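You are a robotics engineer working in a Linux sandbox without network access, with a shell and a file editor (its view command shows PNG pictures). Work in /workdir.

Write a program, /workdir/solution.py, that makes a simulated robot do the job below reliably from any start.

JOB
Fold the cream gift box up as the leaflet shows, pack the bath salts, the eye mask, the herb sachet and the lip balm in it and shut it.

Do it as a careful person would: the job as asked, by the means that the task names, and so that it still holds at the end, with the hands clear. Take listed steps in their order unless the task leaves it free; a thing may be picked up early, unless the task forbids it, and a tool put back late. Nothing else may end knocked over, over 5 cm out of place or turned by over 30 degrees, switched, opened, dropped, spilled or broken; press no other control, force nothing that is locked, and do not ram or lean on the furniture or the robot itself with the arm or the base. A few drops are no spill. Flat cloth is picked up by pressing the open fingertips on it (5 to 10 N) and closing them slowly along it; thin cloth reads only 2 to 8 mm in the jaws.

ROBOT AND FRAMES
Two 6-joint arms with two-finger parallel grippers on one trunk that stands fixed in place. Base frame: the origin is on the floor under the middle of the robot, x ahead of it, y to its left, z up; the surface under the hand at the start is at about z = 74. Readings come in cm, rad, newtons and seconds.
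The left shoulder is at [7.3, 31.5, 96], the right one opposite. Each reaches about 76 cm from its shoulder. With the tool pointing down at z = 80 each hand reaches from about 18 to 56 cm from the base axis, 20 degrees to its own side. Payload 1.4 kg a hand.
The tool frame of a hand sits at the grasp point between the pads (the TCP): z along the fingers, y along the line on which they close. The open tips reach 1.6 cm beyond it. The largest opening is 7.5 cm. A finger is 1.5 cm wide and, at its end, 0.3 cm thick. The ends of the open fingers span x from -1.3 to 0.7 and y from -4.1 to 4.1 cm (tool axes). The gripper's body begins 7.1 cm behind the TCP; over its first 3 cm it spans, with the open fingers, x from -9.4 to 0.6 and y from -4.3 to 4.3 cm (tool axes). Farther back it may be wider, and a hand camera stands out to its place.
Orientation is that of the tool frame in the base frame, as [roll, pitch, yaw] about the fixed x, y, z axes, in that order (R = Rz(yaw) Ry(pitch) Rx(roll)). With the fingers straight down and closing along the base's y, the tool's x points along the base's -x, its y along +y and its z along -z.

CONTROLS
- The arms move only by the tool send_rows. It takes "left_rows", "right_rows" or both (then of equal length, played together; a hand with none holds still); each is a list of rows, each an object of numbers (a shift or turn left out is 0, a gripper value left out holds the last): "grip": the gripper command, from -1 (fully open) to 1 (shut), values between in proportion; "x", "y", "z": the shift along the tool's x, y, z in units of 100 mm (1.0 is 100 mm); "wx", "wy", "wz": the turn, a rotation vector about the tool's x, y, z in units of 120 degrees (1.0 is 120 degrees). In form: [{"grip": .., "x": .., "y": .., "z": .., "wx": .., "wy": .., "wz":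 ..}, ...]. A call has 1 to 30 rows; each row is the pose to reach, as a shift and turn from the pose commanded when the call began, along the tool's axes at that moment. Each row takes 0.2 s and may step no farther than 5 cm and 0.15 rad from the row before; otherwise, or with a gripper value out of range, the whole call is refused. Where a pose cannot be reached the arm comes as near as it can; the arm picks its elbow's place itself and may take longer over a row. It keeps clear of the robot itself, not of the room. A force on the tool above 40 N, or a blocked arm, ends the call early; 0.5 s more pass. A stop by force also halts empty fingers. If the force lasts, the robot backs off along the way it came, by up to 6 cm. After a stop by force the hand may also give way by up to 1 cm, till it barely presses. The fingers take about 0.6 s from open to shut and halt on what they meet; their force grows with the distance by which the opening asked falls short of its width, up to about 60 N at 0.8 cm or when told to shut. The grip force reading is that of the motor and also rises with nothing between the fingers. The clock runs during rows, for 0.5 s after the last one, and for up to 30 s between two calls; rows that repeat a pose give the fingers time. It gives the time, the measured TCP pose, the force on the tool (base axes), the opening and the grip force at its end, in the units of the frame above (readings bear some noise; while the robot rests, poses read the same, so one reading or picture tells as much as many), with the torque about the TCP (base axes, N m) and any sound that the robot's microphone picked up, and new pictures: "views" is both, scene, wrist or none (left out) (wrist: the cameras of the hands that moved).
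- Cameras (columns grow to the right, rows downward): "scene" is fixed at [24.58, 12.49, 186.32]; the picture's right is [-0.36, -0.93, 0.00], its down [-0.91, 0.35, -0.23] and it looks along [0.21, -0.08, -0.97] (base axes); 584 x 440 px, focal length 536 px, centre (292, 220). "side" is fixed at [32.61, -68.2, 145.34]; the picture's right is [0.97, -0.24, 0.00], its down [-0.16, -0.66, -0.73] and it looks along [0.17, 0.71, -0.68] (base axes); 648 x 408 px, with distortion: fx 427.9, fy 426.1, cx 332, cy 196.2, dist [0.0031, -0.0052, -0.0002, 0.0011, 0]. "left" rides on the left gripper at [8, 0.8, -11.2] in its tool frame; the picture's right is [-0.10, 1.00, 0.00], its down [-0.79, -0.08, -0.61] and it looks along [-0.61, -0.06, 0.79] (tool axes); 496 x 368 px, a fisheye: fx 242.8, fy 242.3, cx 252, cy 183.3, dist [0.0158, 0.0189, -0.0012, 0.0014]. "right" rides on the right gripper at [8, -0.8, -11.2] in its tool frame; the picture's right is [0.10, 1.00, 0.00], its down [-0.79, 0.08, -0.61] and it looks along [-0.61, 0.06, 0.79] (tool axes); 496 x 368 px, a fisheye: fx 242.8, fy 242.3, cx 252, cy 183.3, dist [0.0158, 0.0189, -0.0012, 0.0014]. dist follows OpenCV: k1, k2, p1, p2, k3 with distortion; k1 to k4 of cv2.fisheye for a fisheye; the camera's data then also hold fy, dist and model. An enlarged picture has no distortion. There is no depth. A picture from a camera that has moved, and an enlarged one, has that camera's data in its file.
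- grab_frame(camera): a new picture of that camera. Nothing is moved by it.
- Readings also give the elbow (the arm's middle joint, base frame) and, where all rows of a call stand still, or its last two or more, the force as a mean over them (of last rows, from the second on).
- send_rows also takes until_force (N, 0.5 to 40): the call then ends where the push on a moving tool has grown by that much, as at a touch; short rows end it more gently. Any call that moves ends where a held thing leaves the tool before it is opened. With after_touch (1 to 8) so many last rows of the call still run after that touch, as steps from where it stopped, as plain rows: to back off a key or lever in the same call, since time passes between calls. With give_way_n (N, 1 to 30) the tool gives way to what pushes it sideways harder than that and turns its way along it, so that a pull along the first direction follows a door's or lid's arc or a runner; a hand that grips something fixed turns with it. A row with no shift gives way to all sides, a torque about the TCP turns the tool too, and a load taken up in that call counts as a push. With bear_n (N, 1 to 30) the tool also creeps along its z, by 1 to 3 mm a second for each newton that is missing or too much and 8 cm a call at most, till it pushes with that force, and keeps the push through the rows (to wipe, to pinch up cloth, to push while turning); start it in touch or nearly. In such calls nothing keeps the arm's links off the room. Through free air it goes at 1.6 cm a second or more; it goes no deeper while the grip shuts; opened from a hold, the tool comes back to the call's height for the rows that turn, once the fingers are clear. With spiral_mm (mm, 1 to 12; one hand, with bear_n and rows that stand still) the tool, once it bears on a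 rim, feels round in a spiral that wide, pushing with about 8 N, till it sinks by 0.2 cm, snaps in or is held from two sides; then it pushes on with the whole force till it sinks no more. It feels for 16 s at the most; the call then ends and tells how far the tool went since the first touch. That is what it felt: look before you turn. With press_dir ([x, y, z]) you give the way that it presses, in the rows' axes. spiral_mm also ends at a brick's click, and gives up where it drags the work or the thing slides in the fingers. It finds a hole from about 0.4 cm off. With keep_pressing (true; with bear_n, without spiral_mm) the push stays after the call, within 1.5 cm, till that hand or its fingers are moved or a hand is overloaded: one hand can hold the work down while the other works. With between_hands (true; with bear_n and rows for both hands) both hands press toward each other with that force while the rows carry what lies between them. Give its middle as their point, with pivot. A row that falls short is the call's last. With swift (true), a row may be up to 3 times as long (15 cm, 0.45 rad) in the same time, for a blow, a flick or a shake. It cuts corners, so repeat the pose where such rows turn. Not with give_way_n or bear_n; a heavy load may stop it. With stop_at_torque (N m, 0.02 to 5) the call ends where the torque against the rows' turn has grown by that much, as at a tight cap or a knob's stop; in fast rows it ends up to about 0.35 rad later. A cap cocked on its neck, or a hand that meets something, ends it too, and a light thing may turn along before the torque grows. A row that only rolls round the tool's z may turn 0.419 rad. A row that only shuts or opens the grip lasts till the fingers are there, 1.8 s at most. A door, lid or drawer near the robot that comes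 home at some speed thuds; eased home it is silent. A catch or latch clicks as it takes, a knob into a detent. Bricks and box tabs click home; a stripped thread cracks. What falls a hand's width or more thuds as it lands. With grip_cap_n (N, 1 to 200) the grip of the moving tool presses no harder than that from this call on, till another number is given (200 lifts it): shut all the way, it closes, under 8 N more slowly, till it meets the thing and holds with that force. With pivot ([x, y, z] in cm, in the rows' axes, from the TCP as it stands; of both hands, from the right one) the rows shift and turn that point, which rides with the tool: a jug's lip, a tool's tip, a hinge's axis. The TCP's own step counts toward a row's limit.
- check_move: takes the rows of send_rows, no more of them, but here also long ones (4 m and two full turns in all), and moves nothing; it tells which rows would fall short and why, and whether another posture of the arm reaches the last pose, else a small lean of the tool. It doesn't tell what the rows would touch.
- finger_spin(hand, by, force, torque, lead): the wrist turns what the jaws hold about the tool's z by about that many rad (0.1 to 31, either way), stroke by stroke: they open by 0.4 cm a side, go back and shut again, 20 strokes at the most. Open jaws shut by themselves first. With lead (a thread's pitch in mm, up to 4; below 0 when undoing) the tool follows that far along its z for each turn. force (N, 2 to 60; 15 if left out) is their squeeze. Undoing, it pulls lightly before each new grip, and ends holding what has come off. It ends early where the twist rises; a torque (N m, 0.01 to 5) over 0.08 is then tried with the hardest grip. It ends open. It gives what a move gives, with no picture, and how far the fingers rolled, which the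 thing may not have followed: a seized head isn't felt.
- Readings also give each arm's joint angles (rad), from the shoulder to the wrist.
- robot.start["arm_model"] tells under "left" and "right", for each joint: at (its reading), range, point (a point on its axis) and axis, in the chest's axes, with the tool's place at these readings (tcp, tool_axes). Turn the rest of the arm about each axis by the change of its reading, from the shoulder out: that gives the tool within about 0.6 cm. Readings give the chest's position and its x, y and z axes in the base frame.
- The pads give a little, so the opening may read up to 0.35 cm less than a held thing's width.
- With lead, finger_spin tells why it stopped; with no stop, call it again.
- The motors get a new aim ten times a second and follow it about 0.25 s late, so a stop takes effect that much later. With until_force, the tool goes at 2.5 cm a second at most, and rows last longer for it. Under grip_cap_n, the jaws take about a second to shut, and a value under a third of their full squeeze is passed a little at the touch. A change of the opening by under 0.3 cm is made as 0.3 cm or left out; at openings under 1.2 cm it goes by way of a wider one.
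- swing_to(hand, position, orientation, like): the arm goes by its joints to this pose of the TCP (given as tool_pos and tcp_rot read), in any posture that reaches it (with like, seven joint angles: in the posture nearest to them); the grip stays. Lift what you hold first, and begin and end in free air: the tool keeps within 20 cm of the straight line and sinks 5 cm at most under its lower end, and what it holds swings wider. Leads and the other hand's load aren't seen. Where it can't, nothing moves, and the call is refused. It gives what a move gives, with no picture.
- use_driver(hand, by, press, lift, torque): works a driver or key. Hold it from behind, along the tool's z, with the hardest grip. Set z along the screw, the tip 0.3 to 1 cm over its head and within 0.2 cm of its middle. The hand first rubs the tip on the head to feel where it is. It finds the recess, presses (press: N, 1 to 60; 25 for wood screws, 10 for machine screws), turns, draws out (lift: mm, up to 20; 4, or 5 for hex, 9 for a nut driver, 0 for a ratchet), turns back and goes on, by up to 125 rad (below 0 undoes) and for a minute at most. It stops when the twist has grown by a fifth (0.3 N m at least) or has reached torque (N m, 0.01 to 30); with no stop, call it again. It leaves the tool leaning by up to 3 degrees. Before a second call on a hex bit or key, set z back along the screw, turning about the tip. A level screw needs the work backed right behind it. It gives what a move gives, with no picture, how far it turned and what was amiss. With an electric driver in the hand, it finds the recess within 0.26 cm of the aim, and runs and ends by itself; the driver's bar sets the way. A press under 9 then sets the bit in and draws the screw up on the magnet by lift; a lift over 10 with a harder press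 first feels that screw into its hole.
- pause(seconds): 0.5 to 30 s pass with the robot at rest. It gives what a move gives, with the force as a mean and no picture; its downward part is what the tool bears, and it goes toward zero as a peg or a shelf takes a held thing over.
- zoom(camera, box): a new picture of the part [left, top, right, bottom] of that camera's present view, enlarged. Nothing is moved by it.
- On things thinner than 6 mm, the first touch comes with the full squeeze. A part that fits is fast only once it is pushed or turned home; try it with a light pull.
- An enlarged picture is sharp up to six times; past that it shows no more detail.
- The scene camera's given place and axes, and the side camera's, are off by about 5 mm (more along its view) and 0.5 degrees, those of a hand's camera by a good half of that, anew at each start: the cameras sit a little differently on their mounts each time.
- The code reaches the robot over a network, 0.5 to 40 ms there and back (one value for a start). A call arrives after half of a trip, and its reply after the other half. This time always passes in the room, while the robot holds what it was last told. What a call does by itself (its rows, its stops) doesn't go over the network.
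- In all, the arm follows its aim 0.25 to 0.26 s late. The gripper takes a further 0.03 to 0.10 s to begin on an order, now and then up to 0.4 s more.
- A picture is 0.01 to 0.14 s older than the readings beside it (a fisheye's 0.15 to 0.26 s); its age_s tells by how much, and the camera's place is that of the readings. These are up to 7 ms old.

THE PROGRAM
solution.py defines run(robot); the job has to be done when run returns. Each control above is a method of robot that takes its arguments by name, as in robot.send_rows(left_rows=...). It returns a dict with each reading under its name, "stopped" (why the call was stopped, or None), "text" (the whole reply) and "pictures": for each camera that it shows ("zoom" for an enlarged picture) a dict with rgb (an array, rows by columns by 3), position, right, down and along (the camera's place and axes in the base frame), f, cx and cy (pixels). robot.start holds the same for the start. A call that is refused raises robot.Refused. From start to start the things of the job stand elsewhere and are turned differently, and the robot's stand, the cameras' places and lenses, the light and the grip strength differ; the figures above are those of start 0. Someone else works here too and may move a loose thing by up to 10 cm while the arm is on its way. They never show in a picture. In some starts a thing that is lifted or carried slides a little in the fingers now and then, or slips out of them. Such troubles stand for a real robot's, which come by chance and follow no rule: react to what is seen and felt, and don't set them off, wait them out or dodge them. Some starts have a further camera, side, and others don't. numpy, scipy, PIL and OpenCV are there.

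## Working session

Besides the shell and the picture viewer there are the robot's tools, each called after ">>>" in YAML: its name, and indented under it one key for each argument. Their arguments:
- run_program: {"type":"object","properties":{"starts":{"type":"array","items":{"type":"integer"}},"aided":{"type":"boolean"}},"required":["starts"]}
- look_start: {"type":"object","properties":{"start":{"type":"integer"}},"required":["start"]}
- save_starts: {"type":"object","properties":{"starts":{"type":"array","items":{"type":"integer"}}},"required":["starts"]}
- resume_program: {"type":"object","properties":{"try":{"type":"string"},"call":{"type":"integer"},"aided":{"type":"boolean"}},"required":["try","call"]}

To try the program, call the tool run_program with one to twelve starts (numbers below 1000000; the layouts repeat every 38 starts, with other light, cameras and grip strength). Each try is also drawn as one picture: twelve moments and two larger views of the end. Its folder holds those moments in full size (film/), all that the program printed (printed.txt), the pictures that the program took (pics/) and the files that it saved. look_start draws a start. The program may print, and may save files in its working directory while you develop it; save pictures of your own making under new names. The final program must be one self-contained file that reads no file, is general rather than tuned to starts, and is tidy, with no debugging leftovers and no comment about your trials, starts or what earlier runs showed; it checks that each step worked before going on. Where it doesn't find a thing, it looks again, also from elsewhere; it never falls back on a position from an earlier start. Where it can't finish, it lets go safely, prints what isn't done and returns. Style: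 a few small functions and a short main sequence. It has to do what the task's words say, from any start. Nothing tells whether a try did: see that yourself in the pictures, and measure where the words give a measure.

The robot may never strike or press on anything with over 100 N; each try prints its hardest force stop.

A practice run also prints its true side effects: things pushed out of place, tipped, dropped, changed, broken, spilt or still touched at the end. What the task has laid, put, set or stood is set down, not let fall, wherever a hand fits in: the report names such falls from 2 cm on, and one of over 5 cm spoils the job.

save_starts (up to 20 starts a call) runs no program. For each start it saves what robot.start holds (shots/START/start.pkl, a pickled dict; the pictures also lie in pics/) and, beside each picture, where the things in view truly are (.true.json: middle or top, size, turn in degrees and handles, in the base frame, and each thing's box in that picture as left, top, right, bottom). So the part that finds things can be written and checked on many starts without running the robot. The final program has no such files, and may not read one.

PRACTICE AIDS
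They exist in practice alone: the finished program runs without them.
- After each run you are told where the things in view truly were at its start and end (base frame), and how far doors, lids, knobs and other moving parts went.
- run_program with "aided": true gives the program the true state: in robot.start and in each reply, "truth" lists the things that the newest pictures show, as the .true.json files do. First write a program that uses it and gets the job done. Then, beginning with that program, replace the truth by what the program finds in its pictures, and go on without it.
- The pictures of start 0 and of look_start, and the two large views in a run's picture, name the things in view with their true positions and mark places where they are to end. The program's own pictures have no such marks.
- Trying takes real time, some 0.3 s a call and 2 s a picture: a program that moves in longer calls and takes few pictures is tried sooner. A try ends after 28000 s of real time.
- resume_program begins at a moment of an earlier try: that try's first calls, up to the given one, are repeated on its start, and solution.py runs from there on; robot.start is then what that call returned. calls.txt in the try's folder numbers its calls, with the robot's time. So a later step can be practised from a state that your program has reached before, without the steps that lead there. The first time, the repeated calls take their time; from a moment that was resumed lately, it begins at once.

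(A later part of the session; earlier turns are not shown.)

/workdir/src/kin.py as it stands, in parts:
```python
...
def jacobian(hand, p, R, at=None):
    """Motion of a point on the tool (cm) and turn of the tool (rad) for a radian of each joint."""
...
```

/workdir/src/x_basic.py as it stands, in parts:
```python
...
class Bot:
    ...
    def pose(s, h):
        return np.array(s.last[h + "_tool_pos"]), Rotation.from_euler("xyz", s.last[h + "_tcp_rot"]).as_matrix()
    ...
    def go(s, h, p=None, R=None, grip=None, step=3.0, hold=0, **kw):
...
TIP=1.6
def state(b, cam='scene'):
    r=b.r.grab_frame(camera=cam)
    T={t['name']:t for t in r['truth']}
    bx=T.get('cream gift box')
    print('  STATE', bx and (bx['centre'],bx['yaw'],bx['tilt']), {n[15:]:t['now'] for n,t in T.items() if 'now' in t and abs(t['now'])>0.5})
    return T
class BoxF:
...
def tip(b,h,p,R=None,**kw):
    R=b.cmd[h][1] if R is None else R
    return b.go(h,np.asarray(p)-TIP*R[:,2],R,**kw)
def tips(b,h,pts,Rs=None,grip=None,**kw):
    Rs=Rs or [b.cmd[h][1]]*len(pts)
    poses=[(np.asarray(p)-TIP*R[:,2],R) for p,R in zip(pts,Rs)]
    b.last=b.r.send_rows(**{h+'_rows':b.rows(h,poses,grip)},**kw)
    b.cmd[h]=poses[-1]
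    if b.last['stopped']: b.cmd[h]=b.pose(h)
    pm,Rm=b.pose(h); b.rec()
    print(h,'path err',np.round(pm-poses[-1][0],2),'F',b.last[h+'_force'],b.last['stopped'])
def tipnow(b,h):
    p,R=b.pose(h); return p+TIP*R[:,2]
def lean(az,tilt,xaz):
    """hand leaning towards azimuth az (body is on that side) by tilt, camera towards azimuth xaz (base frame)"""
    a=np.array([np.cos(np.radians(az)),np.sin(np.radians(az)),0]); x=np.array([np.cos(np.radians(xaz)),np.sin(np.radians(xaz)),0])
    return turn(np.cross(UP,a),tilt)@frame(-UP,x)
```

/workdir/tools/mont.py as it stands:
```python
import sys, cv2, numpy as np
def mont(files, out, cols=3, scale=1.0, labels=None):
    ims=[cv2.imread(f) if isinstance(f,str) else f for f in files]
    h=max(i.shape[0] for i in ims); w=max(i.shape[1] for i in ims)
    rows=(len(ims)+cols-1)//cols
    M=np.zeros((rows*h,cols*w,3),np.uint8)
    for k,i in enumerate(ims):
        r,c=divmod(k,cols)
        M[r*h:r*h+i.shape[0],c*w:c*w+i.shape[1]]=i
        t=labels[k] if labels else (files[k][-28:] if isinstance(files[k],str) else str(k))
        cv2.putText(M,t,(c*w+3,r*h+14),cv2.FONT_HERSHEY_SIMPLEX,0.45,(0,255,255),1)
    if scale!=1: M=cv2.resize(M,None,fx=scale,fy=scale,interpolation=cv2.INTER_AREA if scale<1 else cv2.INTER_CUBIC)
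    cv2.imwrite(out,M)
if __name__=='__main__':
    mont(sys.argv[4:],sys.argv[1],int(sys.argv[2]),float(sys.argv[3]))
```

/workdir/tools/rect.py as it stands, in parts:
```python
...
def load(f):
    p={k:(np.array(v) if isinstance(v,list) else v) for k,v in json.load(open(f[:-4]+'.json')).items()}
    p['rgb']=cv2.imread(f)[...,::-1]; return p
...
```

```bash
cd /workdir; cat >> src/x_basic.py <<'EOF'
KP=np.array([80,80,80,20,10,10.])
def press(b,h,F,**kw):
    p,R=b.pose(h); t=p+TIP*R[:,2]
    Jt=jacobian(h,p,R,t); J=jacobian(h,p,R)
    d=J@(Jt[:3].T@np.asarray(F,float)/100/KP)
    return b.go(h,p+d[:3],Rotation.from_rotvec(d[3:]).as_matrix()@R,step=0.5,**kw)
def touch(b,h,p,R=None,force=5):
    """p: 2d/3d target on the surface"""
    p=np.array(p,float)
    tip(b,h,p+[0,0,1.5],R)
    for k in range(2):
        e=p+[0,0,1.5]-tipnow(b,h); e[2]=0
        b.go(h,b.cmd[h][0]+e)
    z=[]
    for k in range(14):
        z0=tipnow(b,h)[2]
        v=b.verbose; b.verbose=False
        b.go(h,b.cmd[h][0]+[0,0,-0.4]); b.verbose=v
        z.append(round(tipnow(b,h)[2],2))
        if k>1 and z0-z[-1]<0.12: break
    print('touch',h,z,np.round(tipnow(b,h),2))
    return tipnow(b,h)
EOF
cat > src/x2.py <<'EOF'
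def run(robot):
    b = Bot(robot); b.verbose=False
    B=BoxF({t['name']:t for t in robot.start['truth']})
    b.go('right',[30,-25,95],grip=1)
    RL=lean(110,35,110)
    tip(b,'left',B.p([0,-5,8]),RL,grip=1)
    touch(b,'left',B.p([0,-5,0.3]))
    press(b,'left',[0,0,-14]); print(b.last['left_force'],tipnow(b,'left'))
    B=BoxF(state(b,'side'))
    RR=lean(-150,30,-90)
    tip(b,'right',B.p([14.5,3,6]),RR)
    z0=touch(b,'right',B.p([14.5,3,0]))[2]-74
    state(b,'side')
    tip(b,'right',B.p([12.8,3,z0-0.3]),step=0.4); print(np.round(B.R.T@(tipnow(b,'right')-B.c),2))
    state(b,'side')
    def arc(a,r): return B.p([8.65+r*np.cos(np.radians(a)),3,z0+r*np.sin(np.radians(a))])
    def st(): print(np.round(B.R.T@(tipnow(b,'right')-B.c),2)); state(b,'side')
    tips(b,'right',[arc(a,4.1-a/30*0.5) for a in range(3,31,3)]); st()
    tips(b,'right',[arc(a,3.6) for a in range(33,61,3)]); st()
    for A in (60,80,100,120,140):
        tips(b,'right',[arc(a,3.8) for a in range(30,A+1,5)]); st()
        tips(b,'right',[arc(a,3.8) for a in range(A,14,-5)]); st()
    robot.pause(seconds=20); state(b,'side')
EOF
cat src/kin.py src/x_basic.py src/x2.py > solution.py
```

```text
(no output)
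```

>>> run_program:
  starts: [37]
  aided: true

```text
start 37: the program ran to its end; ended at 90 s after 48 calls; force stops 0; side effects: gift box is still touched; picture: runs/007_start37/film.png
truly, at the start (base frame, cm): cream gift box middle [34.3, -6.1, 74.1], turned 176.0 degrees; bath salts middle [38.8, 39.3, 76.2], turned -179.0 degrees; cream gift box inside top [34.3, -6.3, 74.3], turned 176.0 degrees; eye mask middle [38.2, 31.7, 76.1], turned 176.0 degrees; herb sachet middle [37.7, 16.5, 76.1], turned 175.0 degrees; lip balm middle [38.3, 24.1, 76.2], turned -178.0 degrees; gift board middle [38.4, 27.9, 74.6], turned 178.0 degrees; cream gift box right side middle [23.3, -5.3, 74.1], turned to 0.0 degrees (shut 90.0, open 0.0); cream gift box right front ear middle [24.0, 5.1, 74.1], turned to -0.0 degrees (shut 90.0, open 0.0); cream gift box front wall middle [35.1, 4.2, 74.1], turned to -0.0 degrees (shut 90.0, open 0.0); cream gift box right back ear middle [22.5, -15.6, 74.1], turned to 0.0 degrees (shut 90.0, open 0.0); cream gift box wall top middle [35.3, 7.0, 74.1], turned to -0.0 degrees (shut 90.0, open 0.0); cream gift box back wall middle [33.6, -16.5, 74.1], turned to -0.0 degrees (shut 90.0, open 0.0); cream gift box inner wall middle [35.5, 9.7, 74.1], turned to 0.0 degrees (shut 90.0, open 0.0); cream gift box left side middle [45.4, -6.9, 74.1], turned to 0.0 degrees (shut 90.0, open 0.0); cream gift box left front ear middle [46.2, 3.6, 74.1], turned to -0.0 degrees (shut 90.0, open 0.0)
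truly, at the end (base frame, cm): cream gift box middle [34.5, -6.4, 74.1], turned 176.0 degrees; bath salts middle [38.8, 39.3, 76.2], turned -179.0 degrees; cream gift box inside top [34.5, -6.5, 74.3], turned 176.0 degrees; eye mask middle [38.2, 31.7, 76.1], turned 176.0 degrees; herb sachet middle [37.7, 16.5, 76.1], turned 175.0 degrees; lip balm middle [38.3, 24.1, 76.2], turned -178.0 degrees; cream gift box front wall middle [35.3, 4.0, 74.1], turned to 0.0 degrees (shut 90.0, open 0.0); cream gift box wall top middle [35.5, 6.8, 74.2], turned to -0.0 degrees (shut 90.0, open 0.0); cream gift box inner wall middle [35.7, 9.5, 74.2], turned to -0.0 degrees (shut 90.0, open 0.0); cream gift box right front ear middle [24.2, 4.9, 74.2], turned to 0.0 degrees (shut 90.0, open 0.0); cream gift box left front ear middle [46.4, 3.3, 74.1], turned to 0.0 degrees (shut 90.0, open 0.0); cream gift box right side middle [23.4, -5.5, 74.1], turned to 0.0 degrees (shut 90.0, open 0.0); cream gift box left side middle [45.6, -7.2, 74.1], turned to 0.0 degrees (shut 90.0, open 0.0); cream gift box right back ear middle [22.7, -15.8, 74.2], turned to 0.0 degrees (shut 90.0, open 0.0); cream gift box back wall middle [33.7, -16.7, 74.1], turned to -0.0 degrees (shut 90.0, open 0.0); cream gift box right lid wing middle [22.9, -26.1, 74.2], turned to 0.0 degrees (shut 90.0, open 0.0)
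truly, parts that move: cream gift box right side turns from 90 (shut) to 0 (open) degrees: 0 at the start, 0 to 0 on the way, 0 at the end; cream gift box right front ear turns from 90 (shut) to 0 (open) degrees: -0 at the start, -0 to -0 on the way, 0 at the end; cream gift box front wall turns from 90 (shut) to 0 (open) degrees: -0 at the start, -0 to -0 on the way, 0 at the end; cream gift box right back ear turns from 90 (shut) to 0 (open) degrees: 0 at the start, 0 to 0 on the way, 0 at the end; cream gift box wall top turns from 90 (shut) to 0 (open) degrees: -0 at the start, -0 to -0 on the way, -0 at the end; cream gift box back wall turns from 90 (shut) to 0 (open) degrees: -0 at the start, -0 to -0 on the way, -0 at the end; cream gift box inner wall turns from 90 (shut) to 0 (open) degrees: 0 at the start, 0 to 0 on the way, -0 at the end; cream gift box left side turns from 90 (shut) to 0 (open) degrees: 0 at the start, 0 to 0 on the way, 0 at the end
touch left [np.float64(75.98), np.float64(75.59), np.float64(75.17), np.float64(74.93), np.float64(74.9)] [34.91 -1.42 74.9 ]
[-4.4, 4.5, 19.4] [34.78216403 -1.35600642 74.63886332]
  STATE ([34.5, -6.3, 74.1], 176.0, 0) {}
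touch right [np.float64(81.39), np.float64(81.39), np.float64(81.39)] [20.88 -9.7  81.39]
  STATE ([34.5, -6.3, 74.1], 176.0, 0) {}
[ 9.47  8.13 13.37]
  STATE ([34.5, -6.3, 74.1], 176.0, 0) {}
right path err [ 3.08 -5.45  6.21] F [-1.9, -1.8, -3.5] None
[ 8.33  8.33 15.36]
  STATE ([34.5, -6.3, 74.1], 176.0, 0) {}
right path err [ 3.12 -5.75  6.29] F [-2.4, -0.3, -1.0] None
[ 6.95  8.61 16.76]
  STATE ([34.5, -6.3, 74.1], 176.0, 0) {}
right path err [ 3.19 -5.61  6.4 ] F [-2.0, -0.4, -2.0] None
[ 6.99  8.47 17.05]
  STATE ([34.5, -6.3, 74.1], 176.0, 0) {}
right path err [ 3.16 -5.11  6.86] F [2.3, 1.6, 1.8] None
[ 8.84  7.96 15.2 ]
  STATE ([34.5, -6.3, 74.1], 176.0, 0) {}
right path err [ 3.17 -5.78  6.42] F [-2.5, -0.7, -1.4] None
[ 5.75  8.63 17.52]
  STATE ([34.5, -6.3, 74.1], 176.0, 0) {}
right path err [ 3.24 -5.03  6.94] F [2.3, -0.2, 1.8] None
[ 8.76  7.87 15.28]
  STATE ([34.5, -6.3, 74.1], 176.0, 0) {}
right path err [ 2.81 -6.23  6.16] F [-2.9, -1.5, -1.0] None
[ 4.77  9.13 17.25]
  STATE ([34.5, -6.3, 74.1], 176.0, 0) {}
right path err [ 3.24 -4.97  6.9 ] F [2.9, 0.4, 2.5] None
[ 8.77  7.81 15.24]
  STATE ([34.5, -6.3, 74.1], 176.0, 0) {}
right path err [ 2.72 -6.34  6.2 ] F [-2.9, -2.4, -1.5] None
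[ 3.62  9.24 16.84]
  STATE ([34.5, -6.3, 74.1], 176.0, 0) {}
right path err [ 3.25 -4.99  6.85] F [1.5, 0.0, 1.6] None
[ 8.75  7.83 15.19]
  STATE ([34.5, -6.3, 74.1], 176.0, 0) {}
right path err [ 2.97 -6.31  6.4 ] F [-2.4, 0.7, 0.8] None
[ 2.35  9.18 16.2 ]
  STATE ([34.5, -6.3, 74.1], 176.0, 0) {}
right path err [ 3.21 -5.    6.89] F [2.4, 1.3, 1.6] None
[ 8.8   7.84 15.23]
  STATE ([34.5, -6.4, 74.1], 176.0, 0) {}
  STATE ([34.5, -6.4, 74.1], 176.0, 0) {}
```

```bash
cd /workdir; python3 - <<'EOF'
import pickle
L=pickle.load(open('runs/007_start37/log.pkl','rb'))
for c,r in L[10:18]: print(c['right'][0].round(1),r['right_tool_pos'],r['right_joint angles'],r['stopped'],[ (k,v) for k,v in r.items() if not k.startswith(('left_','right_','chest'))])
EOF
ls runs/007_start37/pics | head -20; python3 tools/mont.py v/a.png 2 1 runs/007_start37/film/05*.png $(ls runs/007_start37/pics/*side.png | sed -n 3p)
```

```text
[ 30. -25.  95.] [30.05, -24.91, 95.1] [0.175, 0.084, 0.0, 1.855, 1.216, 1.567, 0.175] None [('stopped', None), ('clock', 13.9), ("left joints allow a turn about the tool's z of", [1.745, -2.443]), ('truth', [{'name': 'cream gift box', 'centre': [34.5, -6.3, 74.1], 'size': [17.3, 15.8, 0.3], 'yaw': 176.0, 'tilt': 0, 'foot_top_z': [74.0, 74.3]}, {'name': 'bath salts', 'centre': [38.8, 39.3, 76.2], 'size': [6.6, 4.4, 2.0], 'yaw': -179.0, 'tilt': 0, 'foot_top_z': [75.2, 77.2]}, {'name': 'cream gift box inside', 'top': [34.5, -6.5, 74.3], 'size': [14.6, 12.1], 'yaw': 176.0}, {'name': 'eye mask', 'centre': [38.2, 31.7, 76.1], 'size': [7.0, 4.2, 1.8], 'yaw': 176.0, 'tilt': 0, 'foot_top_z': [75.2, 77.0]}, {'name': 'herb sachet', 'centre': [37.7, 16.5, 76.1], 'size': [6.4, 4.4, 1.8], 'yaw': 175.0, 'tilt': 0, 'foot_top_z': [75.2, 77.0]}, {'name': 'lip balm', 'centre':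 [38.3, 24.1, 76.2], 'size': [6.2, 3.0, 2.0], 'yaw': -178.0, 'tilt': 0, 'foot_top_z': [75.2, 77.2]}, {'name': 'cream gift box front wall', 'centre': [35.2, 4.1, 74.2], 'moves': 'turns', 'axis': [1.0, -0.07, 0.0], 'pivot': [35.1, 1.6, 74.1], 'now': 0.0, 'shut_open': [90.0, 0.0]}, {'name': 'cream gift box wall top', 'centre': [35.4, 6.8, 74.2], 'moves': 'turns', 'axis': [1.0, -0.07, 0.0], 'pivot': [35.4, 6.5, 74.2], 'now': -0.0, 'shut_open': [90.0, 0.0]}, {'name': 'cream gift box inner wall', 'centre': [35.6, 9.6, 74.2], 'handles': [[35.8, 11.2, 74.2]], 'moves': 'turns', 'axis': [1.0, -0.07, 0.0], 'pivot': [35.5, 7.2, 74.2], 'now': -0.0, 'shut_open': [90.0, 0.0]}, {'name': 'cream gift box right front ear', 'centre': [24.2, 5.0, 74.2], 'handles': [[24.8, 7.2, 74.2]], 'moves': 'turns', 'axis': [1.0, -0.07, 0.0], 'pivot': [23.9, 2.1, 74.2], 'now': 0.0, 'shut_open': [90.0, 0.0]}, {'name': 'cream gift box left front ear', 'centre': [46.3, 3.3, 74.2], 'handles': [[45.5, 5.7, 74.2]], 'moves': 'turns', 'axis': [1.0, -0.07, 0.0], 'pivot': [46.2, 0.4, 74.2], 'now': 0.0, 'shut_open': [90.0, 0.0]}, {'name': 'cream gift box right side', 'centre': [23.4, -5.5, 74.2], 'moves': 'turns', 'axis': [0.07, 1.0, 0.0], 'pivot': [25.8, -5.7, 74.1], 'now': 0.0, 'shut_open': [90.0, 0.0]}, {'name': 'cream gift box left side', 'centre': [45.6, -7.1, 74.2], 'moves': 'turns', 'axis': [-0.07, -1.0, 0.0], 'pivot': [43.1, -6.9, 74.1], 'now': 0.0, 'shut_open': [90.0, 0.0]}, {'name': 'cream gift box back wall', 'centre': [33.7, -16.6, 74.1], 'moves': 'turns', 'axis': [-1.0, 0.07, 0.0], 'pivot': [33.9, -14.2, 74.1], 'now': -0.0, 'shut_open': [90.0, 0.0]}, {'name': 'cream gift box right back ear', 'centre': [22.6, -15.8, 74.2], 'handles': [[22.9, -17.9, 74.2]], 'moves': 'turns', 'axis': [-1.0, 0.07, 0.0], 'pivot':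 [22.8, -13.0, 74.2], 'now': 0.0, 'shut_open': [90.0, 0.0]}, {'name': 'cream gift box left back ear', 'centre': [44.8, -17.4, 74.2], 'handles': [[43.6, -19.4, 74.2]], 'moves': 'turns', 'axis': [-1.0, 0.07, 0.0], 'pivot': [45.1, -14.7, 74.2], 'now': 0.0, 'shut_open': [90.0, 0.0]}])]
[19.1 -8.7 81.4] [20.27, -10.03, 82.86] [1.206, -0.052, 0.0, 2.583, 0.246, 1.888, -0.246] None [('stopped', None), ('clock', 16.8), ('right hand out of reach, approached as far as the arm can', "row 12 (row 12: the arm would meet the robot's body; short by 0.6 cm and 0.035 rad)"), ("right joints allow a turn about the tool's z of", [2.443, -0.175]), ('truth', [{'name': 'cream gift box', 'centre': [34.5, -6.3, 74.1], 'size': [17.3, 15.8, 0.3], 'yaw': 176.0, 'tilt': 0, 'foot_top_z': [74.0, 74.3]}, {'name': 'bath salts', 'centre': [38.8, 39.3, 76.2], 'size': [6.6, 4.4, 2.0], 'yaw': -179.0, 'tilt': 0, 'foot_top_z': [75.2, 77.2]}, {'name': 'cream gift box inside', 'top': [34.5, -6.5, 74.3], 'size': [14.6, 12.1], 'yaw': 176.0}, {'name': 'eye mask', 'centre': [38.2, 31.7, 76.1], 'size': [7.0, 4.2, 1.8], 'yaw': 176.0, 'tilt': 0, 'foot_top_z': [75.2, 77.0]}, {'name': 'herb sachet', 'centre': [37.7, 16.5, 76.1], 'size': [6.4, 4.4, 1.8], 'yaw': 175.0, 'tilt': 0, 'foot_top_z': [75.2, 77.0]}, {'name': 'lip balm', 'centre': [38.3, 24.1, 76.2], 'size': [6.2, 3.0, 2.0], 'yaw': -178.0, 'tilt': 0, 'foot_top_z': [75.2, 77.2]}, {'name': 'cream gift box front wall', 'centre': [35.2, 4.0, 74.2], 'moves': 'turns', 'axis': [1.0, -0.07, 0.0], 'pivot': [35.1, 1.6, 74.1], 'now': 0.0, 'shut_open': [90.0, 0.0]}, {'name': 'cream gift box wall top', 'centre': [35.4, 6.8, 74.2], 'moves': 'turns', 'axis': [1.0, -0.07, 0.0], 'pivot': [35.4, 6.5, 74.2], 'now': -0.0, 'shut_open': [90.0, 0.0]}, {'name': 'cream gift box inner wall',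 'centre': [35.6, 9.6, 74.2], 'handles': [[35.8, 11.2, 74.2]], 'moves': 'turns', 'axis': [1.0, -0.07, 0.0], 'pivot': [35.5, 7.2, 74.2], 'now': -0.0, 'shut_open': [90.0, 0.0]}, {'name': 'cream gift box right back ear', 'centre': [22.6, -15.8, 74.2], 'handles': [[22.9, -17.9, 74.2]], 'moves': 'turns', 'axis': [-1.0, 0.07, 0.0], 'pivot': [22.8, -13.0, 74.2], 'now': 0.0, 'shut_open': [90.0, 0.0]}, {'name': 'cream gift box right side', 'centre': [23.4, -5.5, 74.2], 'moves': 'turns', 'axis': [0.07, 1.0, 0.0], 'pivot': [25.8, -5.7, 74.1], 'now': 0.0, 'shut_open': [90.0, 0.0]}, {'name': 'cream gift box right front ear', 'centre': [24.2, 5.0, 74.2], 'handles': [[24.8, 7.2, 74.2]], 'moves': 'turns', 'axis': [1.0, -0.07, 0.0], 'pivot': [23.9, 2.1, 74.2], 'now': 0.0, 'shut_open': [90.0, 0.0]}, {'name': 'cream gift box left front ear', 'centre': [46.3, 3.3, 74.2], 'handles': [[45.5, 5.7, 74.2]], 'moves': 'turns', 'axis': [1.0, -0.07, 0.0], 'pivot': [46.2, 0.4, 74.2], 'now': 0.0, 'shut_open': [90.0, 0.0]}, {'name': 'cream gift box left side', 'centre': [45.6, -7.1, 74.2], 'moves': 'turns', 'axis': [-0.07, -1.0, 0.0], 'pivot': [43.1, -6.9, 74.1], 'now': 0.0, 'shut_open': [90.0, 0.0]}, {'name': 'cream gift box back wall', 'centre': [33.7, -16.7, 74.1], 'moves': 'turns', 'axis': [-1.0, 0.07, 0.0], 'pivot': [33.9, -14.2, 74.1], 'now': -0.0, 'shut_open': [90.0, 0.0]}, {'name': 'cream gift box right lid wing', 'centre': [22.9, -26.0, 74.2], 'handles': [[21.4, -27.1, 74.2]], 'moves': 'turns', 'axis': [0.07, 1.0, 0.0], 'pivot': [24.8, -25.9, 74.1], 'now': 0.0, 'shut_open': [90.0, 0.0]}])]
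[19.1 -8.7 76.9] [20.27, -10.03, 82.85] [1.206, -0.052, 0.0, 2.583, 0.246, 1.888, -0.246] None [('stopped', None), ('clock', 17.6), ('right hand out of reach, approached as far as the arm can', "row 1 (row 1: the arm would meet the robot's body; short by 2.2 cm and 0.0 rad)"), ("right joints allow a turn about the tool's z of", [2.443, -0.175]), ('truth', [{'name': 'cream gift box', 'centre': [34.5, -6.3, 74.1], 'size': [17.3, 15.8, 0.3], 'yaw': 176.0, 'tilt': 0, 'foot_top_z': [74.0, 74.3]}, {'name': 'bath salts', 'centre': [38.8, 39.3, 76.2], 'size': [6.6, 4.4, 2.0], 'yaw': -179.0, 'tilt': 0, 'foot_top_z': [75.2, 77.2]}, {'name': 'cream gift box inside', 'top': [34.5, -6.5, 74.3], 'size': [14.6, 12.1], 'yaw': 176.0}, {'name': 'eye mask', 'centre': [38.2, 31.7, 76.1], 'size': [7.0, 4.2, 1.8], 'yaw': 176.0, 'tilt': 0, 'foot_top_z': [75.2, 77.0]}, {'name': 'herb sachet', 'centre': [37.7, 16.5, 76.1], 'size': [6.4, 4.4, 1.8], 'yaw': 175.0, 'tilt': 0, 'foot_top_z': [75.2, 77.0]}, {'name': 'lip balm', 'centre': [38.3, 24.1, 76.2], 'size': [6.2, 3.0, 2.0], 'yaw': -178.0, 'tilt': 0, 'foot_top_z': [75.2, 77.2]}, {'name': 'cream gift box front wall', 'centre': [35.2, 4.0, 74.2], 'moves': 'turns', 'axis': [1.0, -0.07, 0.0], 'pivot': [35.1, 1.6, 74.1], 'now': 0.0, 'shut_open': [90.0, 0.0]}, {'name': 'cream gift box wall top', 'centre': [35.4, 6.8, 74.2], 'moves': 'turns', 'axis': [1.0, -0.07, 0.0], 'pivot': [35.4, 6.5, 74.2], 'now': -0.0, 'shut_open': [90.0, 0.0]}, {'name': 'cream gift box inner wall', 'centre': [35.6, 9.6, 74.2], 'handles': [[35.8, 11.2, 74.2]], 'moves': 'turns', 'axis': [1.0, -0.07, 0.0], 'pivot': [35.5, 7.2, 74.2], 'now': -0.0, 'shut_open': [90.0, 0.0]}, {'name': 'cream gift box right back ear', 'centre': [22.6, -15.8, 74.2], 'handles': [[22.9, -17.9, 74.2]], 'moves':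 'turns', 'axis': [-1.0, 0.07, 0.0], 'pivot': [22.8, -13.0, 74.2], 'now': 0.0, 'shut_open': [90.0, 0.0]}, {'name': 'cream gift box right side', 'centre': [23.4, -5.5, 74.2], 'moves': 'turns', 'axis': [0.07, 1.0, 0.0], 'pivot': [25.8, -5.7, 74.1], 'now': 0.0, 'shut_open': [90.0, 0.0]}, {'name': 'cream gift box right front ear', 'centre': [24.2, 5.0, 74.2], 'handles': [[24.8, 7.2, 74.2]], 'moves': 'turns', 'axis': [1.0, -0.07, 0.0], 'pivot': [23.9, 2.1, 74.2], 'now': 0.0, 'shut_open': [90.0, 0.0]}, {'name': 'cream gift box left front ear', 'centre': [46.3, 3.3, 74.2], 'handles': [[45.5, 5.7, 74.2]], 'moves': 'turns', 'axis': [1.0, -0.07, 0.0], 'pivot': [46.2, 0.4, 74.2], 'now': 0.0, 'shut_open': [90.0, 0.0]}, {'name': 'cream gift box left side', 'centre': [45.6, -7.1, 74.2], 'moves': 'turns', 'axis': [-0.07, -1.0, 0.0], 'pivot': [43.1, -6.9, 74.1], 'now': 0.0, 'shut_open': [90.0, 0.0]}, {'name': 'cream gift box back wall', 'centre': [33.7, -16.7, 74.1], 'moves': 'turns', 'axis': [-1.0, 0.07, 0.0], 'pivot': [33.9, -14.2, 74.1], 'now': -0.0, 'shut_open': [90.0, 0.0]}, {'name': 'cream gift box right lid wing', 'centre': [22.9, -26.0, 74.2], 'handles': [[21.4, -27.1, 74.2]], 'moves': 'turns', 'axis': [0.07, 1.0, 0.0], 'pivot': [24.8, -25.9, 74.1], 'now': 0.0, 'shut_open': [90.0, 0.0]}])]
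[18.  -7.3 76.9] [20.22, -10.02, 82.81] [1.21, -0.049, 0.0, 2.583, 0.246, 1.89, -0.246] None [('stopped', None), ('clock', 18.3), ('right hand out of reach, approached as far as the arm can', "row 1 (row 1: the arm would meet the robot's body; short by 1.6 cm and 0.0 rad)"), ("right joints allow a turn about the tool's z of", [2.443, -0.175]), ('truth', [{'name': 'cream gift box', 'centre': [34.5, -6.3, 74.1], 'size': [17.3, 15.8, 0.3], 'yaw': 176.0, 'tilt': 0, 'foot_top_z': [74.0, 74.3]}, {'name': 'bath salts', 'centre': [38.8, 39.3, 76.2], 'size': [6.6, 4.4, 2.0], 'yaw': -179.0, 'tilt': 0, 'foot_top_z': [75.2, 77.2]}, {'name': 'cream gift box inside', 'top': [34.5, -6.5, 74.3], 'size': [14.6, 12.1], 'yaw': 176.0}, {'name': 'eye mask', 'centre': [38.2, 31.7, 76.1], 'size': [7.0, 4.2, 1.8], 'yaw': 176.0, 'tilt': 0, 'foot_top_z': [75.2, 77.0]}, {'name': 'herb sachet', 'centre': [37.7, 16.5, 76.1], 'size': [6.4, 4.4, 1.8], 'yaw': 175.0, 'tilt': 0, 'foot_top_z': [75.2, 77.0]}, {'name': 'lip balm', 'centre': [38.3, 24.1, 76.2], 'size': [6.2, 3.0, 2.0], 'yaw': -178.0, 'tilt': 0, 'foot_top_z': [75.2, 77.2]}, {'name': 'cream gift box front wall', 'centre': [35.2, 4.0, 74.2], 'moves': 'turns', 'axis': [1.0, -0.07, 0.0], 'pivot': [35.1, 1.6, 74.1], 'now': 0.0, 'shut_open': [90.0, 0.0]}, {'name': 'cream gift box wall top', 'centre': [35.4, 6.8, 74.2], 'moves': 'turns', 'axis': [1.0, -0.07, 0.0], 'pivot': [35.4, 6.5, 74.2], 'now': -0.0, 'shut_open': [90.0, 0.0]}, {'name': 'cream gift box inner wall', 'centre': [35.6, 9.6, 74.2], 'handles': [[35.8, 11.2, 74.2]], 'moves': 'turns', 'axis': [1.0, -0.07, 0.0], 'pivot': [35.5, 7.1, 74.2], 'now': -0.0, 'shut_open': [90.0, 0.0]}, {'name': 'cream gift box right back ear', 'centre': [22.6, -15.8, 74.2], 'handles': [[22.9, -17.9, 74.2]], 'moves':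 'turns', 'axis': [-1.0, 0.07, 0.0], 'pivot': [22.8, -13.0, 74.2], 'now': 0.0, 'shut_open': [90.0, 0.0]}, {'name': 'cream gift box right side', 'centre': [23.4, -5.5, 74.2], 'moves': 'turns', 'axis': [0.07, 1.0, 0.0], 'pivot': [25.8, -5.7, 74.1], 'now': 0.0, 'shut_open': [90.0, 0.0]}, {'name': 'cream gift box right front ear', 'centre': [24.2, 5.0, 74.2], 'handles': [[24.8, 7.2, 74.2]], 'moves': 'turns', 'axis': [1.0, -0.07, 0.0], 'pivot': [23.9, 2.1, 74.2], 'now': 0.0, 'shut_open': [90.0, 0.0]}, {'name': 'cream gift box left front ear', 'centre': [46.3, 3.3, 74.2], 'handles': [[45.5, 5.7, 74.2]], 'moves': 'turns', 'axis': [1.0, -0.07, 0.0], 'pivot': [46.2, 0.4, 74.2], 'now': 0.0, 'shut_open': [90.0, 0.0]}, {'name': 'cream gift box left side', 'centre': [45.6, -7.1, 74.2], 'moves': 'turns', 'axis': [-0.07, -1.0, 0.0], 'pivot': [43.1, -6.9, 74.1], 'now': 0.0, 'shut_open': [90.0, 0.0]}, {'name': 'cream gift box back wall', 'centre': [33.7, -16.7, 74.1], 'moves': 'turns', 'axis': [-1.0, 0.07, 0.0], 'pivot': [33.9, -14.2, 74.1], 'now': -0.0, 'shut_open': [90.0, 0.0]}, {'name': 'cream gift box right lid wing', 'centre': [22.9, -26.0, 74.2], 'handles': [[21.4, -27.1, 74.2]], 'moves': 'turns', 'axis': [0.07, 1.0, 0.0], 'pivot': [24.8, -25.9, 74.1], 'now': 0.0, 'shut_open': [90.0, 0.0]}])]
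[17.  -5.8 76.9] [20.22, -10.02, 82.81] [1.21, -0.049, 0.0, 2.583, 0.246, 1.89, -0.246] None [('stopped', None), ('clock', 19.0), ('right hand out of reach, approached as far as the arm can', "row 1 (row 1: the arm would meet the robot's body; short by 1.7 cm and 0.0 rad)"), ("right joints allow a turn about the tool's z of", [2.443, -0.175]), ('truth', [{'name': 'cream gift box', 'centre': [34.5, -6.3, 74.1], 'size': [17.3, 15.8, 0.3], 'yaw': 176.0, 'tilt': 0, 'foot_top_z': [74.0, 74.3]}, {'name': 'bath salts', 'centre': [38.8, 39.3, 76.2], 'size': [6.6, 4.4, 2.0], 'yaw': -179.0, 'tilt': 0, 'foot_top_z': [75.2, 77.2]}, {'name': 'cream gift box inside', 'top': [34.5, -6.5, 74.3], 'size': [14.6, 12.1], 'yaw': 176.0}, {'name': 'eye mask', 'centre': [38.2, 31.7, 76.1], 'size': [7.0, 4.2, 1.8], 'yaw': 176.0, 'tilt': 0, 'foot_top_z': [75.2, 77.0]}, {'name': 'herb sachet', 'centre': [37.7, 16.5, 76.1], 'size': [6.4, 4.4, 1.8], 'yaw': 175.0, 'tilt': 0, 'foot_top_z': [75.2, 77.0]}, {'name': 'lip balm', 'centre': [38.3, 24.1, 76.2], 'size': [6.2, 3.0, 2.0], 'yaw': -178.0, 'tilt': 0, 'foot_top_z': [75.2, 77.2]}, {'name': 'cream gift box front wall', 'centre': [35.2, 4.0, 74.2], 'moves': 'turns', 'axis': [1.0, -0.07, 0.0], 'pivot': [35.1, 1.6, 74.1], 'now': 0.0, 'shut_open': [90.0, 0.0]}, {'name': 'cream gift box wall top', 'centre': [35.4, 6.8, 74.2], 'moves': 'turns', 'axis': [1.0, -0.07, 0.0], 'pivot': [35.4, 6.5, 74.2], 'now': -0.0, 'shut_open': [90.0, 0.0]}, {'name': 'cream gift box inner wall', 'centre': [35.6, 9.6, 74.2], 'handles': [[35.8, 11.2, 74.2]], 'moves': 'turns', 'axis': [1.0, -0.07, 0.0], 'pivot': [35.5, 7.1, 74.2], 'now': -0.0, 'shut_open': [90.0, 0.0]}, {'name': 'cream gift box right back ear', 'centre': [22.6, -15.8, 74.2], 'handles': [[22.9, -17.9, 74.2]], 'moves':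 'turns', 'axis': [-1.0, 0.07, 0.0], 'pivot': [22.8, -13.0, 74.2], 'now': 0.0, 'shut_open': [90.0, 0.0]}, {'name': 'cream gift box right side', 'centre': [23.4, -5.5, 74.2], 'moves': 'turns', 'axis': [0.07, 1.0, 0.0], 'pivot': [25.8, -5.7, 74.1], 'now': 0.0, 'shut_open': [90.0, 0.0]}, {'name': 'cream gift box right front ear', 'centre': [24.2, 5.0, 74.2], 'handles': [[24.8, 7.2, 74.2]], 'moves': 'turns', 'axis': [1.0, -0.07, 0.0], 'pivot': [23.9, 2.1, 74.2], 'now': 0.0, 'shut_open': [90.0, 0.0]}, {'name': 'cream gift box left front ear', 'centre': [46.3, 3.3, 74.2], 'handles': [[45.5, 5.7, 74.2]], 'moves': 'turns', 'axis': [1.0, -0.07, 0.0], 'pivot': [46.2, 0.4, 74.2], 'now': 0.0, 'shut_open': [90.0, 0.0]}, {'name': 'cream gift box left side', 'centre': [45.6, -7.1, 74.2], 'moves': 'turns', 'axis': [-0.07, -1.0, 0.0], 'pivot': [43.1, -6.9, 74.1], 'now': 0.0, 'shut_open': [90.0, 0.0]}, {'name': 'cream gift box back wall', 'centre': [33.7, -16.7, 74.1], 'moves': 'turns', 'axis': [-1.0, 0.07, 0.0], 'pivot': [33.9, -14.2, 74.1], 'now': -0.0, 'shut_open': [90.0, 0.0]}, {'name': 'cream gift box right lid wing', 'centre': [22.9, -26.0, 74.2], 'handles': [[21.4, -27.1, 74.2]], 'moves': 'turns', 'axis': [0.07, 1.0, 0.0], 'pivot': [24.8, -25.9, 74.1], 'now': 0.0, 'shut_open': [90.0, 0.0]}])]
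[17.  -5.8 76.5] [20.22, -10.02, 82.81] [1.21, -0.049, 0.0, 2.583, 0.246, 1.89, -0.246] None [('stopped', None), ('clock', 19.7), ('right hand out of reach, approached as far as the arm can', "row 1 (row 1: the arm would meet the robot's body; short by 0.4 cm and 0.0 rad)"), ("right joints allow a turn about the tool's z of", [2.443, -0.175]), ('truth', [{'name': 'cream gift box', 'centre': [34.5, -6.3, 74.1], 'size': [17.3, 15.8, 0.3], 'yaw': 176.0, 'tilt': 0, 'foot_top_z': [74.0, 74.3]}, {'name': 'bath salts', 'centre': [38.8, 39.3, 76.2], 'size': [6.6, 4.4, 2.0], 'yaw': -179.0, 'tilt': 0, 'foot_top_z': [75.2, 77.2]}, {'name': 'cream gift box inside', 'top': [34.5, -6.5, 74.3], 'size': [14.6, 12.1], 'yaw': 176.0}, {'name': 'eye mask', 'centre': [38.2, 31.7, 76.1], 'size': [7.0, 4.2, 1.8], 'yaw': 176.0, 'tilt': 0, 'foot_top_z': [75.2, 77.0]}, {'name': 'herb sachet', 'centre': [37.7, 16.5, 76.1], 'size': [6.4, 4.4, 1.8], 'yaw': 175.0, 'tilt': 0, 'foot_top_z': [75.2, 77.0]}, {'name': 'lip balm', 'centre': [38.3, 24.1, 76.2], 'size': [6.2, 3.0, 2.0], 'yaw': -178.0, 'tilt': 0, 'foot_top_z': [75.2, 77.2]}, {'name': 'cream gift box front wall', 'centre': [35.2, 4.0, 74.2], 'moves': 'turns', 'axis': [1.0, -0.07, 0.0], 'pivot': [35.1, 1.6, 74.1], 'now': 0.0, 'shut_open': [90.0, 0.0]}, {'name': 'cream gift box wall top', 'centre': [35.4, 6.8, 74.2], 'moves': 'turns', 'axis': [1.0, -0.07, 0.0], 'pivot': [35.4, 6.5, 74.2], 'now': -0.0, 'shut_open': [90.0, 0.0]}, {'name': 'cream gift box inner wall', 'centre': [35.6, 9.6, 74.2], 'handles': [[35.8, 11.2, 74.2]], 'moves': 'turns', 'axis': [1.0, -0.07, 0.0], 'pivot': [35.5, 7.1, 74.2], 'now': -0.0, 'shut_open': [90.0, 0.0]}, {'name': 'cream gift box right back ear', 'centre': [22.6, -15.8, 74.2], 'handles': [[22.9, -17.9, 74.2]], 'moves':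 'turns', 'axis': [-1.0, 0.07, 0.0], 'pivot': [22.8, -13.0, 74.2], 'now': 0.0, 'shut_open': [90.0, 0.0]}, {'name': 'cream gift box right side', 'centre': [23.4, -5.5, 74.2], 'moves': 'turns', 'axis': [0.07, 1.0, 0.0], 'pivot': [25.8, -5.7, 74.1], 'now': 0.0, 'shut_open': [90.0, 0.0]}, {'name': 'cream gift box right front ear', 'centre': [24.2, 5.0, 74.2], 'handles': [[24.8, 7.2, 74.2]], 'moves': 'turns', 'axis': [1.0, -0.07, 0.0], 'pivot': [23.9, 2.1, 74.2], 'now': 0.0, 'shut_open': [90.0, 0.0]}, {'name': 'cream gift box left front ear', 'centre': [46.3, 3.3, 74.2], 'handles': [[45.5, 5.7, 74.2]], 'moves': 'turns', 'axis': [1.0, -0.07, 0.0], 'pivot': [46.2, 0.4, 74.2], 'now': 0.0, 'shut_open': [90.0, 0.0]}, {'name': 'cream gift box left side', 'centre': [45.6, -7.1, 74.2], 'moves': 'turns', 'axis': [-0.07, -1.0, 0.0], 'pivot': [43.1, -6.9, 74.1], 'now': 0.0, 'shut_open': [90.0, 0.0]}, {'name': 'cream gift box back wall', 'centre': [33.7, -16.7, 74.1], 'moves': 'turns', 'axis': [-1.0, 0.07, 0.0], 'pivot': [33.9, -14.2, 74.1], 'now': -0.0, 'shut_open': [90.0, 0.0]}, {'name': 'cream gift box right lid wing', 'centre': [22.9, -26.0, 74.2], 'handles': [[21.4, -27.1, 74.2]], 'moves': 'turns', 'axis': [0.07, 1.0, 0.0], 'pivot': [24.8, -25.9, 74.1], 'now': 0.0, 'shut_open': [90.0, 0.0]}])]
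[17.  -5.8 76.1] [20.22, -10.02, 82.81] [1.21, -0.049, 0.0, 2.583, 0.246, 1.89, -0.246] None [('stopped', None), ('clock', 20.4), ('right hand out of reach, approached as far as the arm can', "row 1 (row 1: the arm would meet the robot's body; short by 0.4 cm and 0.0 rad)"), ("right joints allow a turn about the tool's z of", [2.443, -0.175]), ('truth', [{'name': 'cream gift box', 'centre': [34.5, -6.3, 74.1], 'size': [17.3, 15.8, 0.3], 'yaw': 176.0, 'tilt': 0, 'foot_top_z': [74.0, 74.3]}, {'name': 'bath salts', 'centre': [38.8, 39.3, 76.2], 'size': [6.6, 4.4, 2.0], 'yaw': -179.0, 'tilt': 0, 'foot_top_z': [75.2, 77.2]}, {'name': 'cream gift box inside', 'top': [34.5, -6.5, 74.3], 'size': [14.6, 12.1], 'yaw': 176.0}, {'name': 'eye mask', 'centre': [38.2, 31.7, 76.1], 'size': [7.0, 4.2, 1.8], 'yaw': 176.0, 'tilt': 0, 'foot_top_z': [75.2, 77.0]}, {'name': 'herb sachet', 'centre': [37.7, 16.5, 76.1], 'size': [6.4, 4.4, 1.8], 'yaw': 175.0, 'tilt': 0, 'foot_top_z': [75.2, 77.0]}, {'name': 'lip balm', 'centre': [38.3, 24.1, 76.2], 'size': [6.2, 3.0, 2.0], 'yaw': -178.0, 'tilt': 0, 'foot_top_z': [75.2, 77.2]}, {'name': 'cream gift box front wall', 'centre': [35.2, 4.0, 74.2], 'moves': 'turns', 'axis': [1.0, -0.07, 0.0], 'pivot': [35.1, 1.6, 74.1], 'now': 0.0, 'shut_open': [90.0, 0.0]}, {'name': 'cream gift box wall top', 'centre': [35.4, 6.8, 74.2], 'moves': 'turns', 'axis': [1.0, -0.07, 0.0], 'pivot': [35.4, 6.5, 74.2], 'now': -0.0, 'shut_open': [90.0, 0.0]}, {'name': 'cream gift box inner wall', 'centre': [35.6, 9.6, 74.2], 'handles': [[35.8, 11.2, 74.2]], 'moves': 'turns', 'axis': [1.0, -0.07, 0.0], 'pivot': [35.5, 7.1, 74.2], 'now': -0.0, 'shut_open': [90.0, 0.0]}, {'name': 'cream gift box right back ear', 'centre': [22.6, -15.8, 74.2], 'handles': [[22.9, -17.9, 74.2]], 'moves':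 'turns', 'axis': [-1.0, 0.07, 0.0], 'pivot': [22.8, -13.0, 74.2], 'now': 0.0, 'shut_open': [90.0, 0.0]}, {'name': 'cream gift box right side', 'centre': [23.4, -5.5, 74.2], 'moves': 'turns', 'axis': [0.07, 1.0, 0.0], 'pivot': [25.8, -5.7, 74.1], 'now': 0.0, 'shut_open': [90.0, 0.0]}, {'name': 'cream gift box right front ear', 'centre': [24.2, 5.0, 74.2], 'handles': [[24.8, 7.2, 74.2]], 'moves': 'turns', 'axis': [1.0, -0.07, 0.0], 'pivot': [23.9, 2.1, 74.2], 'now': 0.0, 'shut_open': [90.0, 0.0]}, {'name': 'cream gift box left front ear', 'centre': [46.3, 3.3, 74.2], 'handles': [[45.5, 5.7, 74.2]], 'moves': 'turns', 'axis': [1.0, -0.07, 0.0], 'pivot': [46.2, 0.4, 74.2], 'now': 0.0, 'shut_open': [90.0, 0.0]}, {'name': 'cream gift box left side', 'centre': [45.6, -7.1, 74.2], 'moves': 'turns', 'axis': [-0.07, -1.0, 0.0], 'pivot': [43.1, -6.9, 74.1], 'now': 0.0, 'shut_open': [90.0, 0.0]}, {'name': 'cream gift box back wall', 'centre': [33.7, -16.7, 74.1], 'moves': 'turns', 'axis': [-1.0, 0.07, 0.0], 'pivot': [33.9, -14.2, 74.1], 'now': -0.0, 'shut_open': [90.0, 0.0]}, {'name': 'cream gift box right lid wing', 'centre': [22.9, -26.0, 74.2], 'handles': [[21.4, -27.1, 74.2]], 'moves': 'turns', 'axis': [0.07, 1.0, 0.0], 'pivot': [24.8, -25.9, 74.1], 'now': 0.0, 'shut_open': [90.0, 0.0]}])]
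[17.  -5.8 75.7] [20.22, -10.02, 82.81] [1.21, -0.049, 0.0, 2.583, 0.246, 1.89, -0.246] None [('stopped', None), ('clock', 21.1), ('right hand out of reach, approached as far as the arm can', "row 1 (row 1: the arm would meet the robot's body; short by 0.4 cm and 0.0 rad)"), ("right joints allow a turn about the tool's z of", [2.443, -0.175]), ('truth', [{'name': 'cream gift box', 'centre': [34.5, -6.3, 74.1], 'size': [17.3, 15.8, 0.3], 'yaw': 176.0, 'tilt': 0, 'foot_top_z': [74.0, 74.3]}, {'name': 'bath salts', 'centre': [38.8, 39.3, 76.2], 'size': [6.6, 4.4, 2.0], 'yaw': -179.0, 'tilt': 0, 'foot_top_z': [75.2, 77.2]}, {'name': 'cream gift box inside', 'top': [34.5, -6.5, 74.3], 'size': [14.6, 12.1], 'yaw': 176.0}, {'name': 'eye mask', 'centre': [38.2, 31.7, 76.1], 'size': [7.0, 4.2, 1.8], 'yaw': 176.0, 'tilt': 0, 'foot_top_z': [75.2, 77.0]}, {'name': 'herb sachet', 'centre': [37.7, 16.5, 76.1], 'size': [6.4, 4.4, 1.8], 'yaw': 175.0, 'tilt': 0, 'foot_top_z': [75.2, 77.0]}, {'name': 'lip balm', 'centre': [38.3, 24.1, 76.2], 'size': [6.2, 3.0, 2.0], 'yaw': -178.0, 'tilt': 0, 'foot_top_z': [75.2, 77.2]}, {'name': 'cream gift box front wall', 'centre': [35.2, 4.0, 74.2], 'moves': 'turns', 'axis': [1.0, -0.07, 0.0], 'pivot': [35.1, 1.6, 74.1], 'now': 0.0, 'shut_open': [90.0, 0.0]}, {'name': 'cream gift box wall top', 'centre': [35.4, 6.8, 74.2], 'moves': 'turns', 'axis': [1.0, -0.07, 0.0], 'pivot': [35.4, 6.5, 74.2], 'now': -0.0, 'shut_open': [90.0, 0.0]}, {'name': 'cream gift box inner wall', 'centre': [35.6, 9.6, 74.2], 'handles': [[35.8, 11.2, 74.2]], 'moves': 'turns', 'axis': [1.0, -0.07, 0.0], 'pivot': [35.5, 7.1, 74.2], 'now': -0.0, 'shut_open': [90.0, 0.0]}, {'name': 'cream gift box right back ear', 'centre': [22.6, -15.8, 74.2], 'handles': [[22.9, -17.9, 74.2]], 'moves':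 'turns', 'axis': [-1.0, 0.07, 0.0], 'pivot': [22.8, -13.0, 74.2], 'now': 0.0, 'shut_open': [90.0, 0.0]}, {'name': 'cream gift box right side', 'centre': [23.4, -5.5, 74.2], 'moves': 'turns', 'axis': [0.07, 1.0, 0.0], 'pivot': [25.8, -5.7, 74.1], 'now': 0.0, 'shut_open': [90.0, 0.0]}, {'name': 'cream gift box right front ear', 'centre': [24.2, 5.0, 74.2], 'handles': [[24.8, 7.2, 74.2]], 'moves': 'turns', 'axis': [1.0, -0.07, 0.0], 'pivot': [23.9, 2.1, 74.2], 'now': 0.0, 'shut_open': [90.0, 0.0]}, {'name': 'cream gift box left front ear', 'centre': [46.3, 3.3, 74.2], 'handles': [[45.5, 5.7, 74.2]], 'moves': 'turns', 'axis': [1.0, -0.07, 0.0], 'pivot': [46.2, 0.4, 74.2], 'now': 0.0, 'shut_open': [90.0, 0.0]}, {'name': 'cream gift box left side', 'centre': [45.6, -7.1, 74.2], 'moves': 'turns', 'axis': [-0.07, -1.0, 0.0], 'pivot': [43.1, -6.9, 74.1], 'now': 0.0, 'shut_open': [90.0, 0.0]}, {'name': 'cream gift box back wall', 'centre': [33.7, -16.7, 74.1], 'moves': 'turns', 'axis': [-1.0, 0.07, 0.0], 'pivot': [33.9, -14.2, 74.1], 'now': -0.0, 'shut_open': [90.0, 0.0]}, {'name': 'cream gift box right lid wing', 'centre': [22.9, -26.0, 74.2], 'handles': [[21.4, -27.1, 74.2]], 'moves': 'turns', 'axis': [0.07, 1.0, 0.0], 'pivot': [24.8, -25.9, 74.1], 'now': 0.0, 'shut_open': [90.0, 0.0]}])]
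000_left.json
000_left.png
000_right.json
000_right.png
000_scene.json
000_scene.png
000_side.json
000_side.png
014_side.json
014_side.png
023_side.json
023_side.png
026_side.json
026_side.png
028_side.json
028_side.png
031_side.json
031_side.png
033_side.json
033_side.png
```

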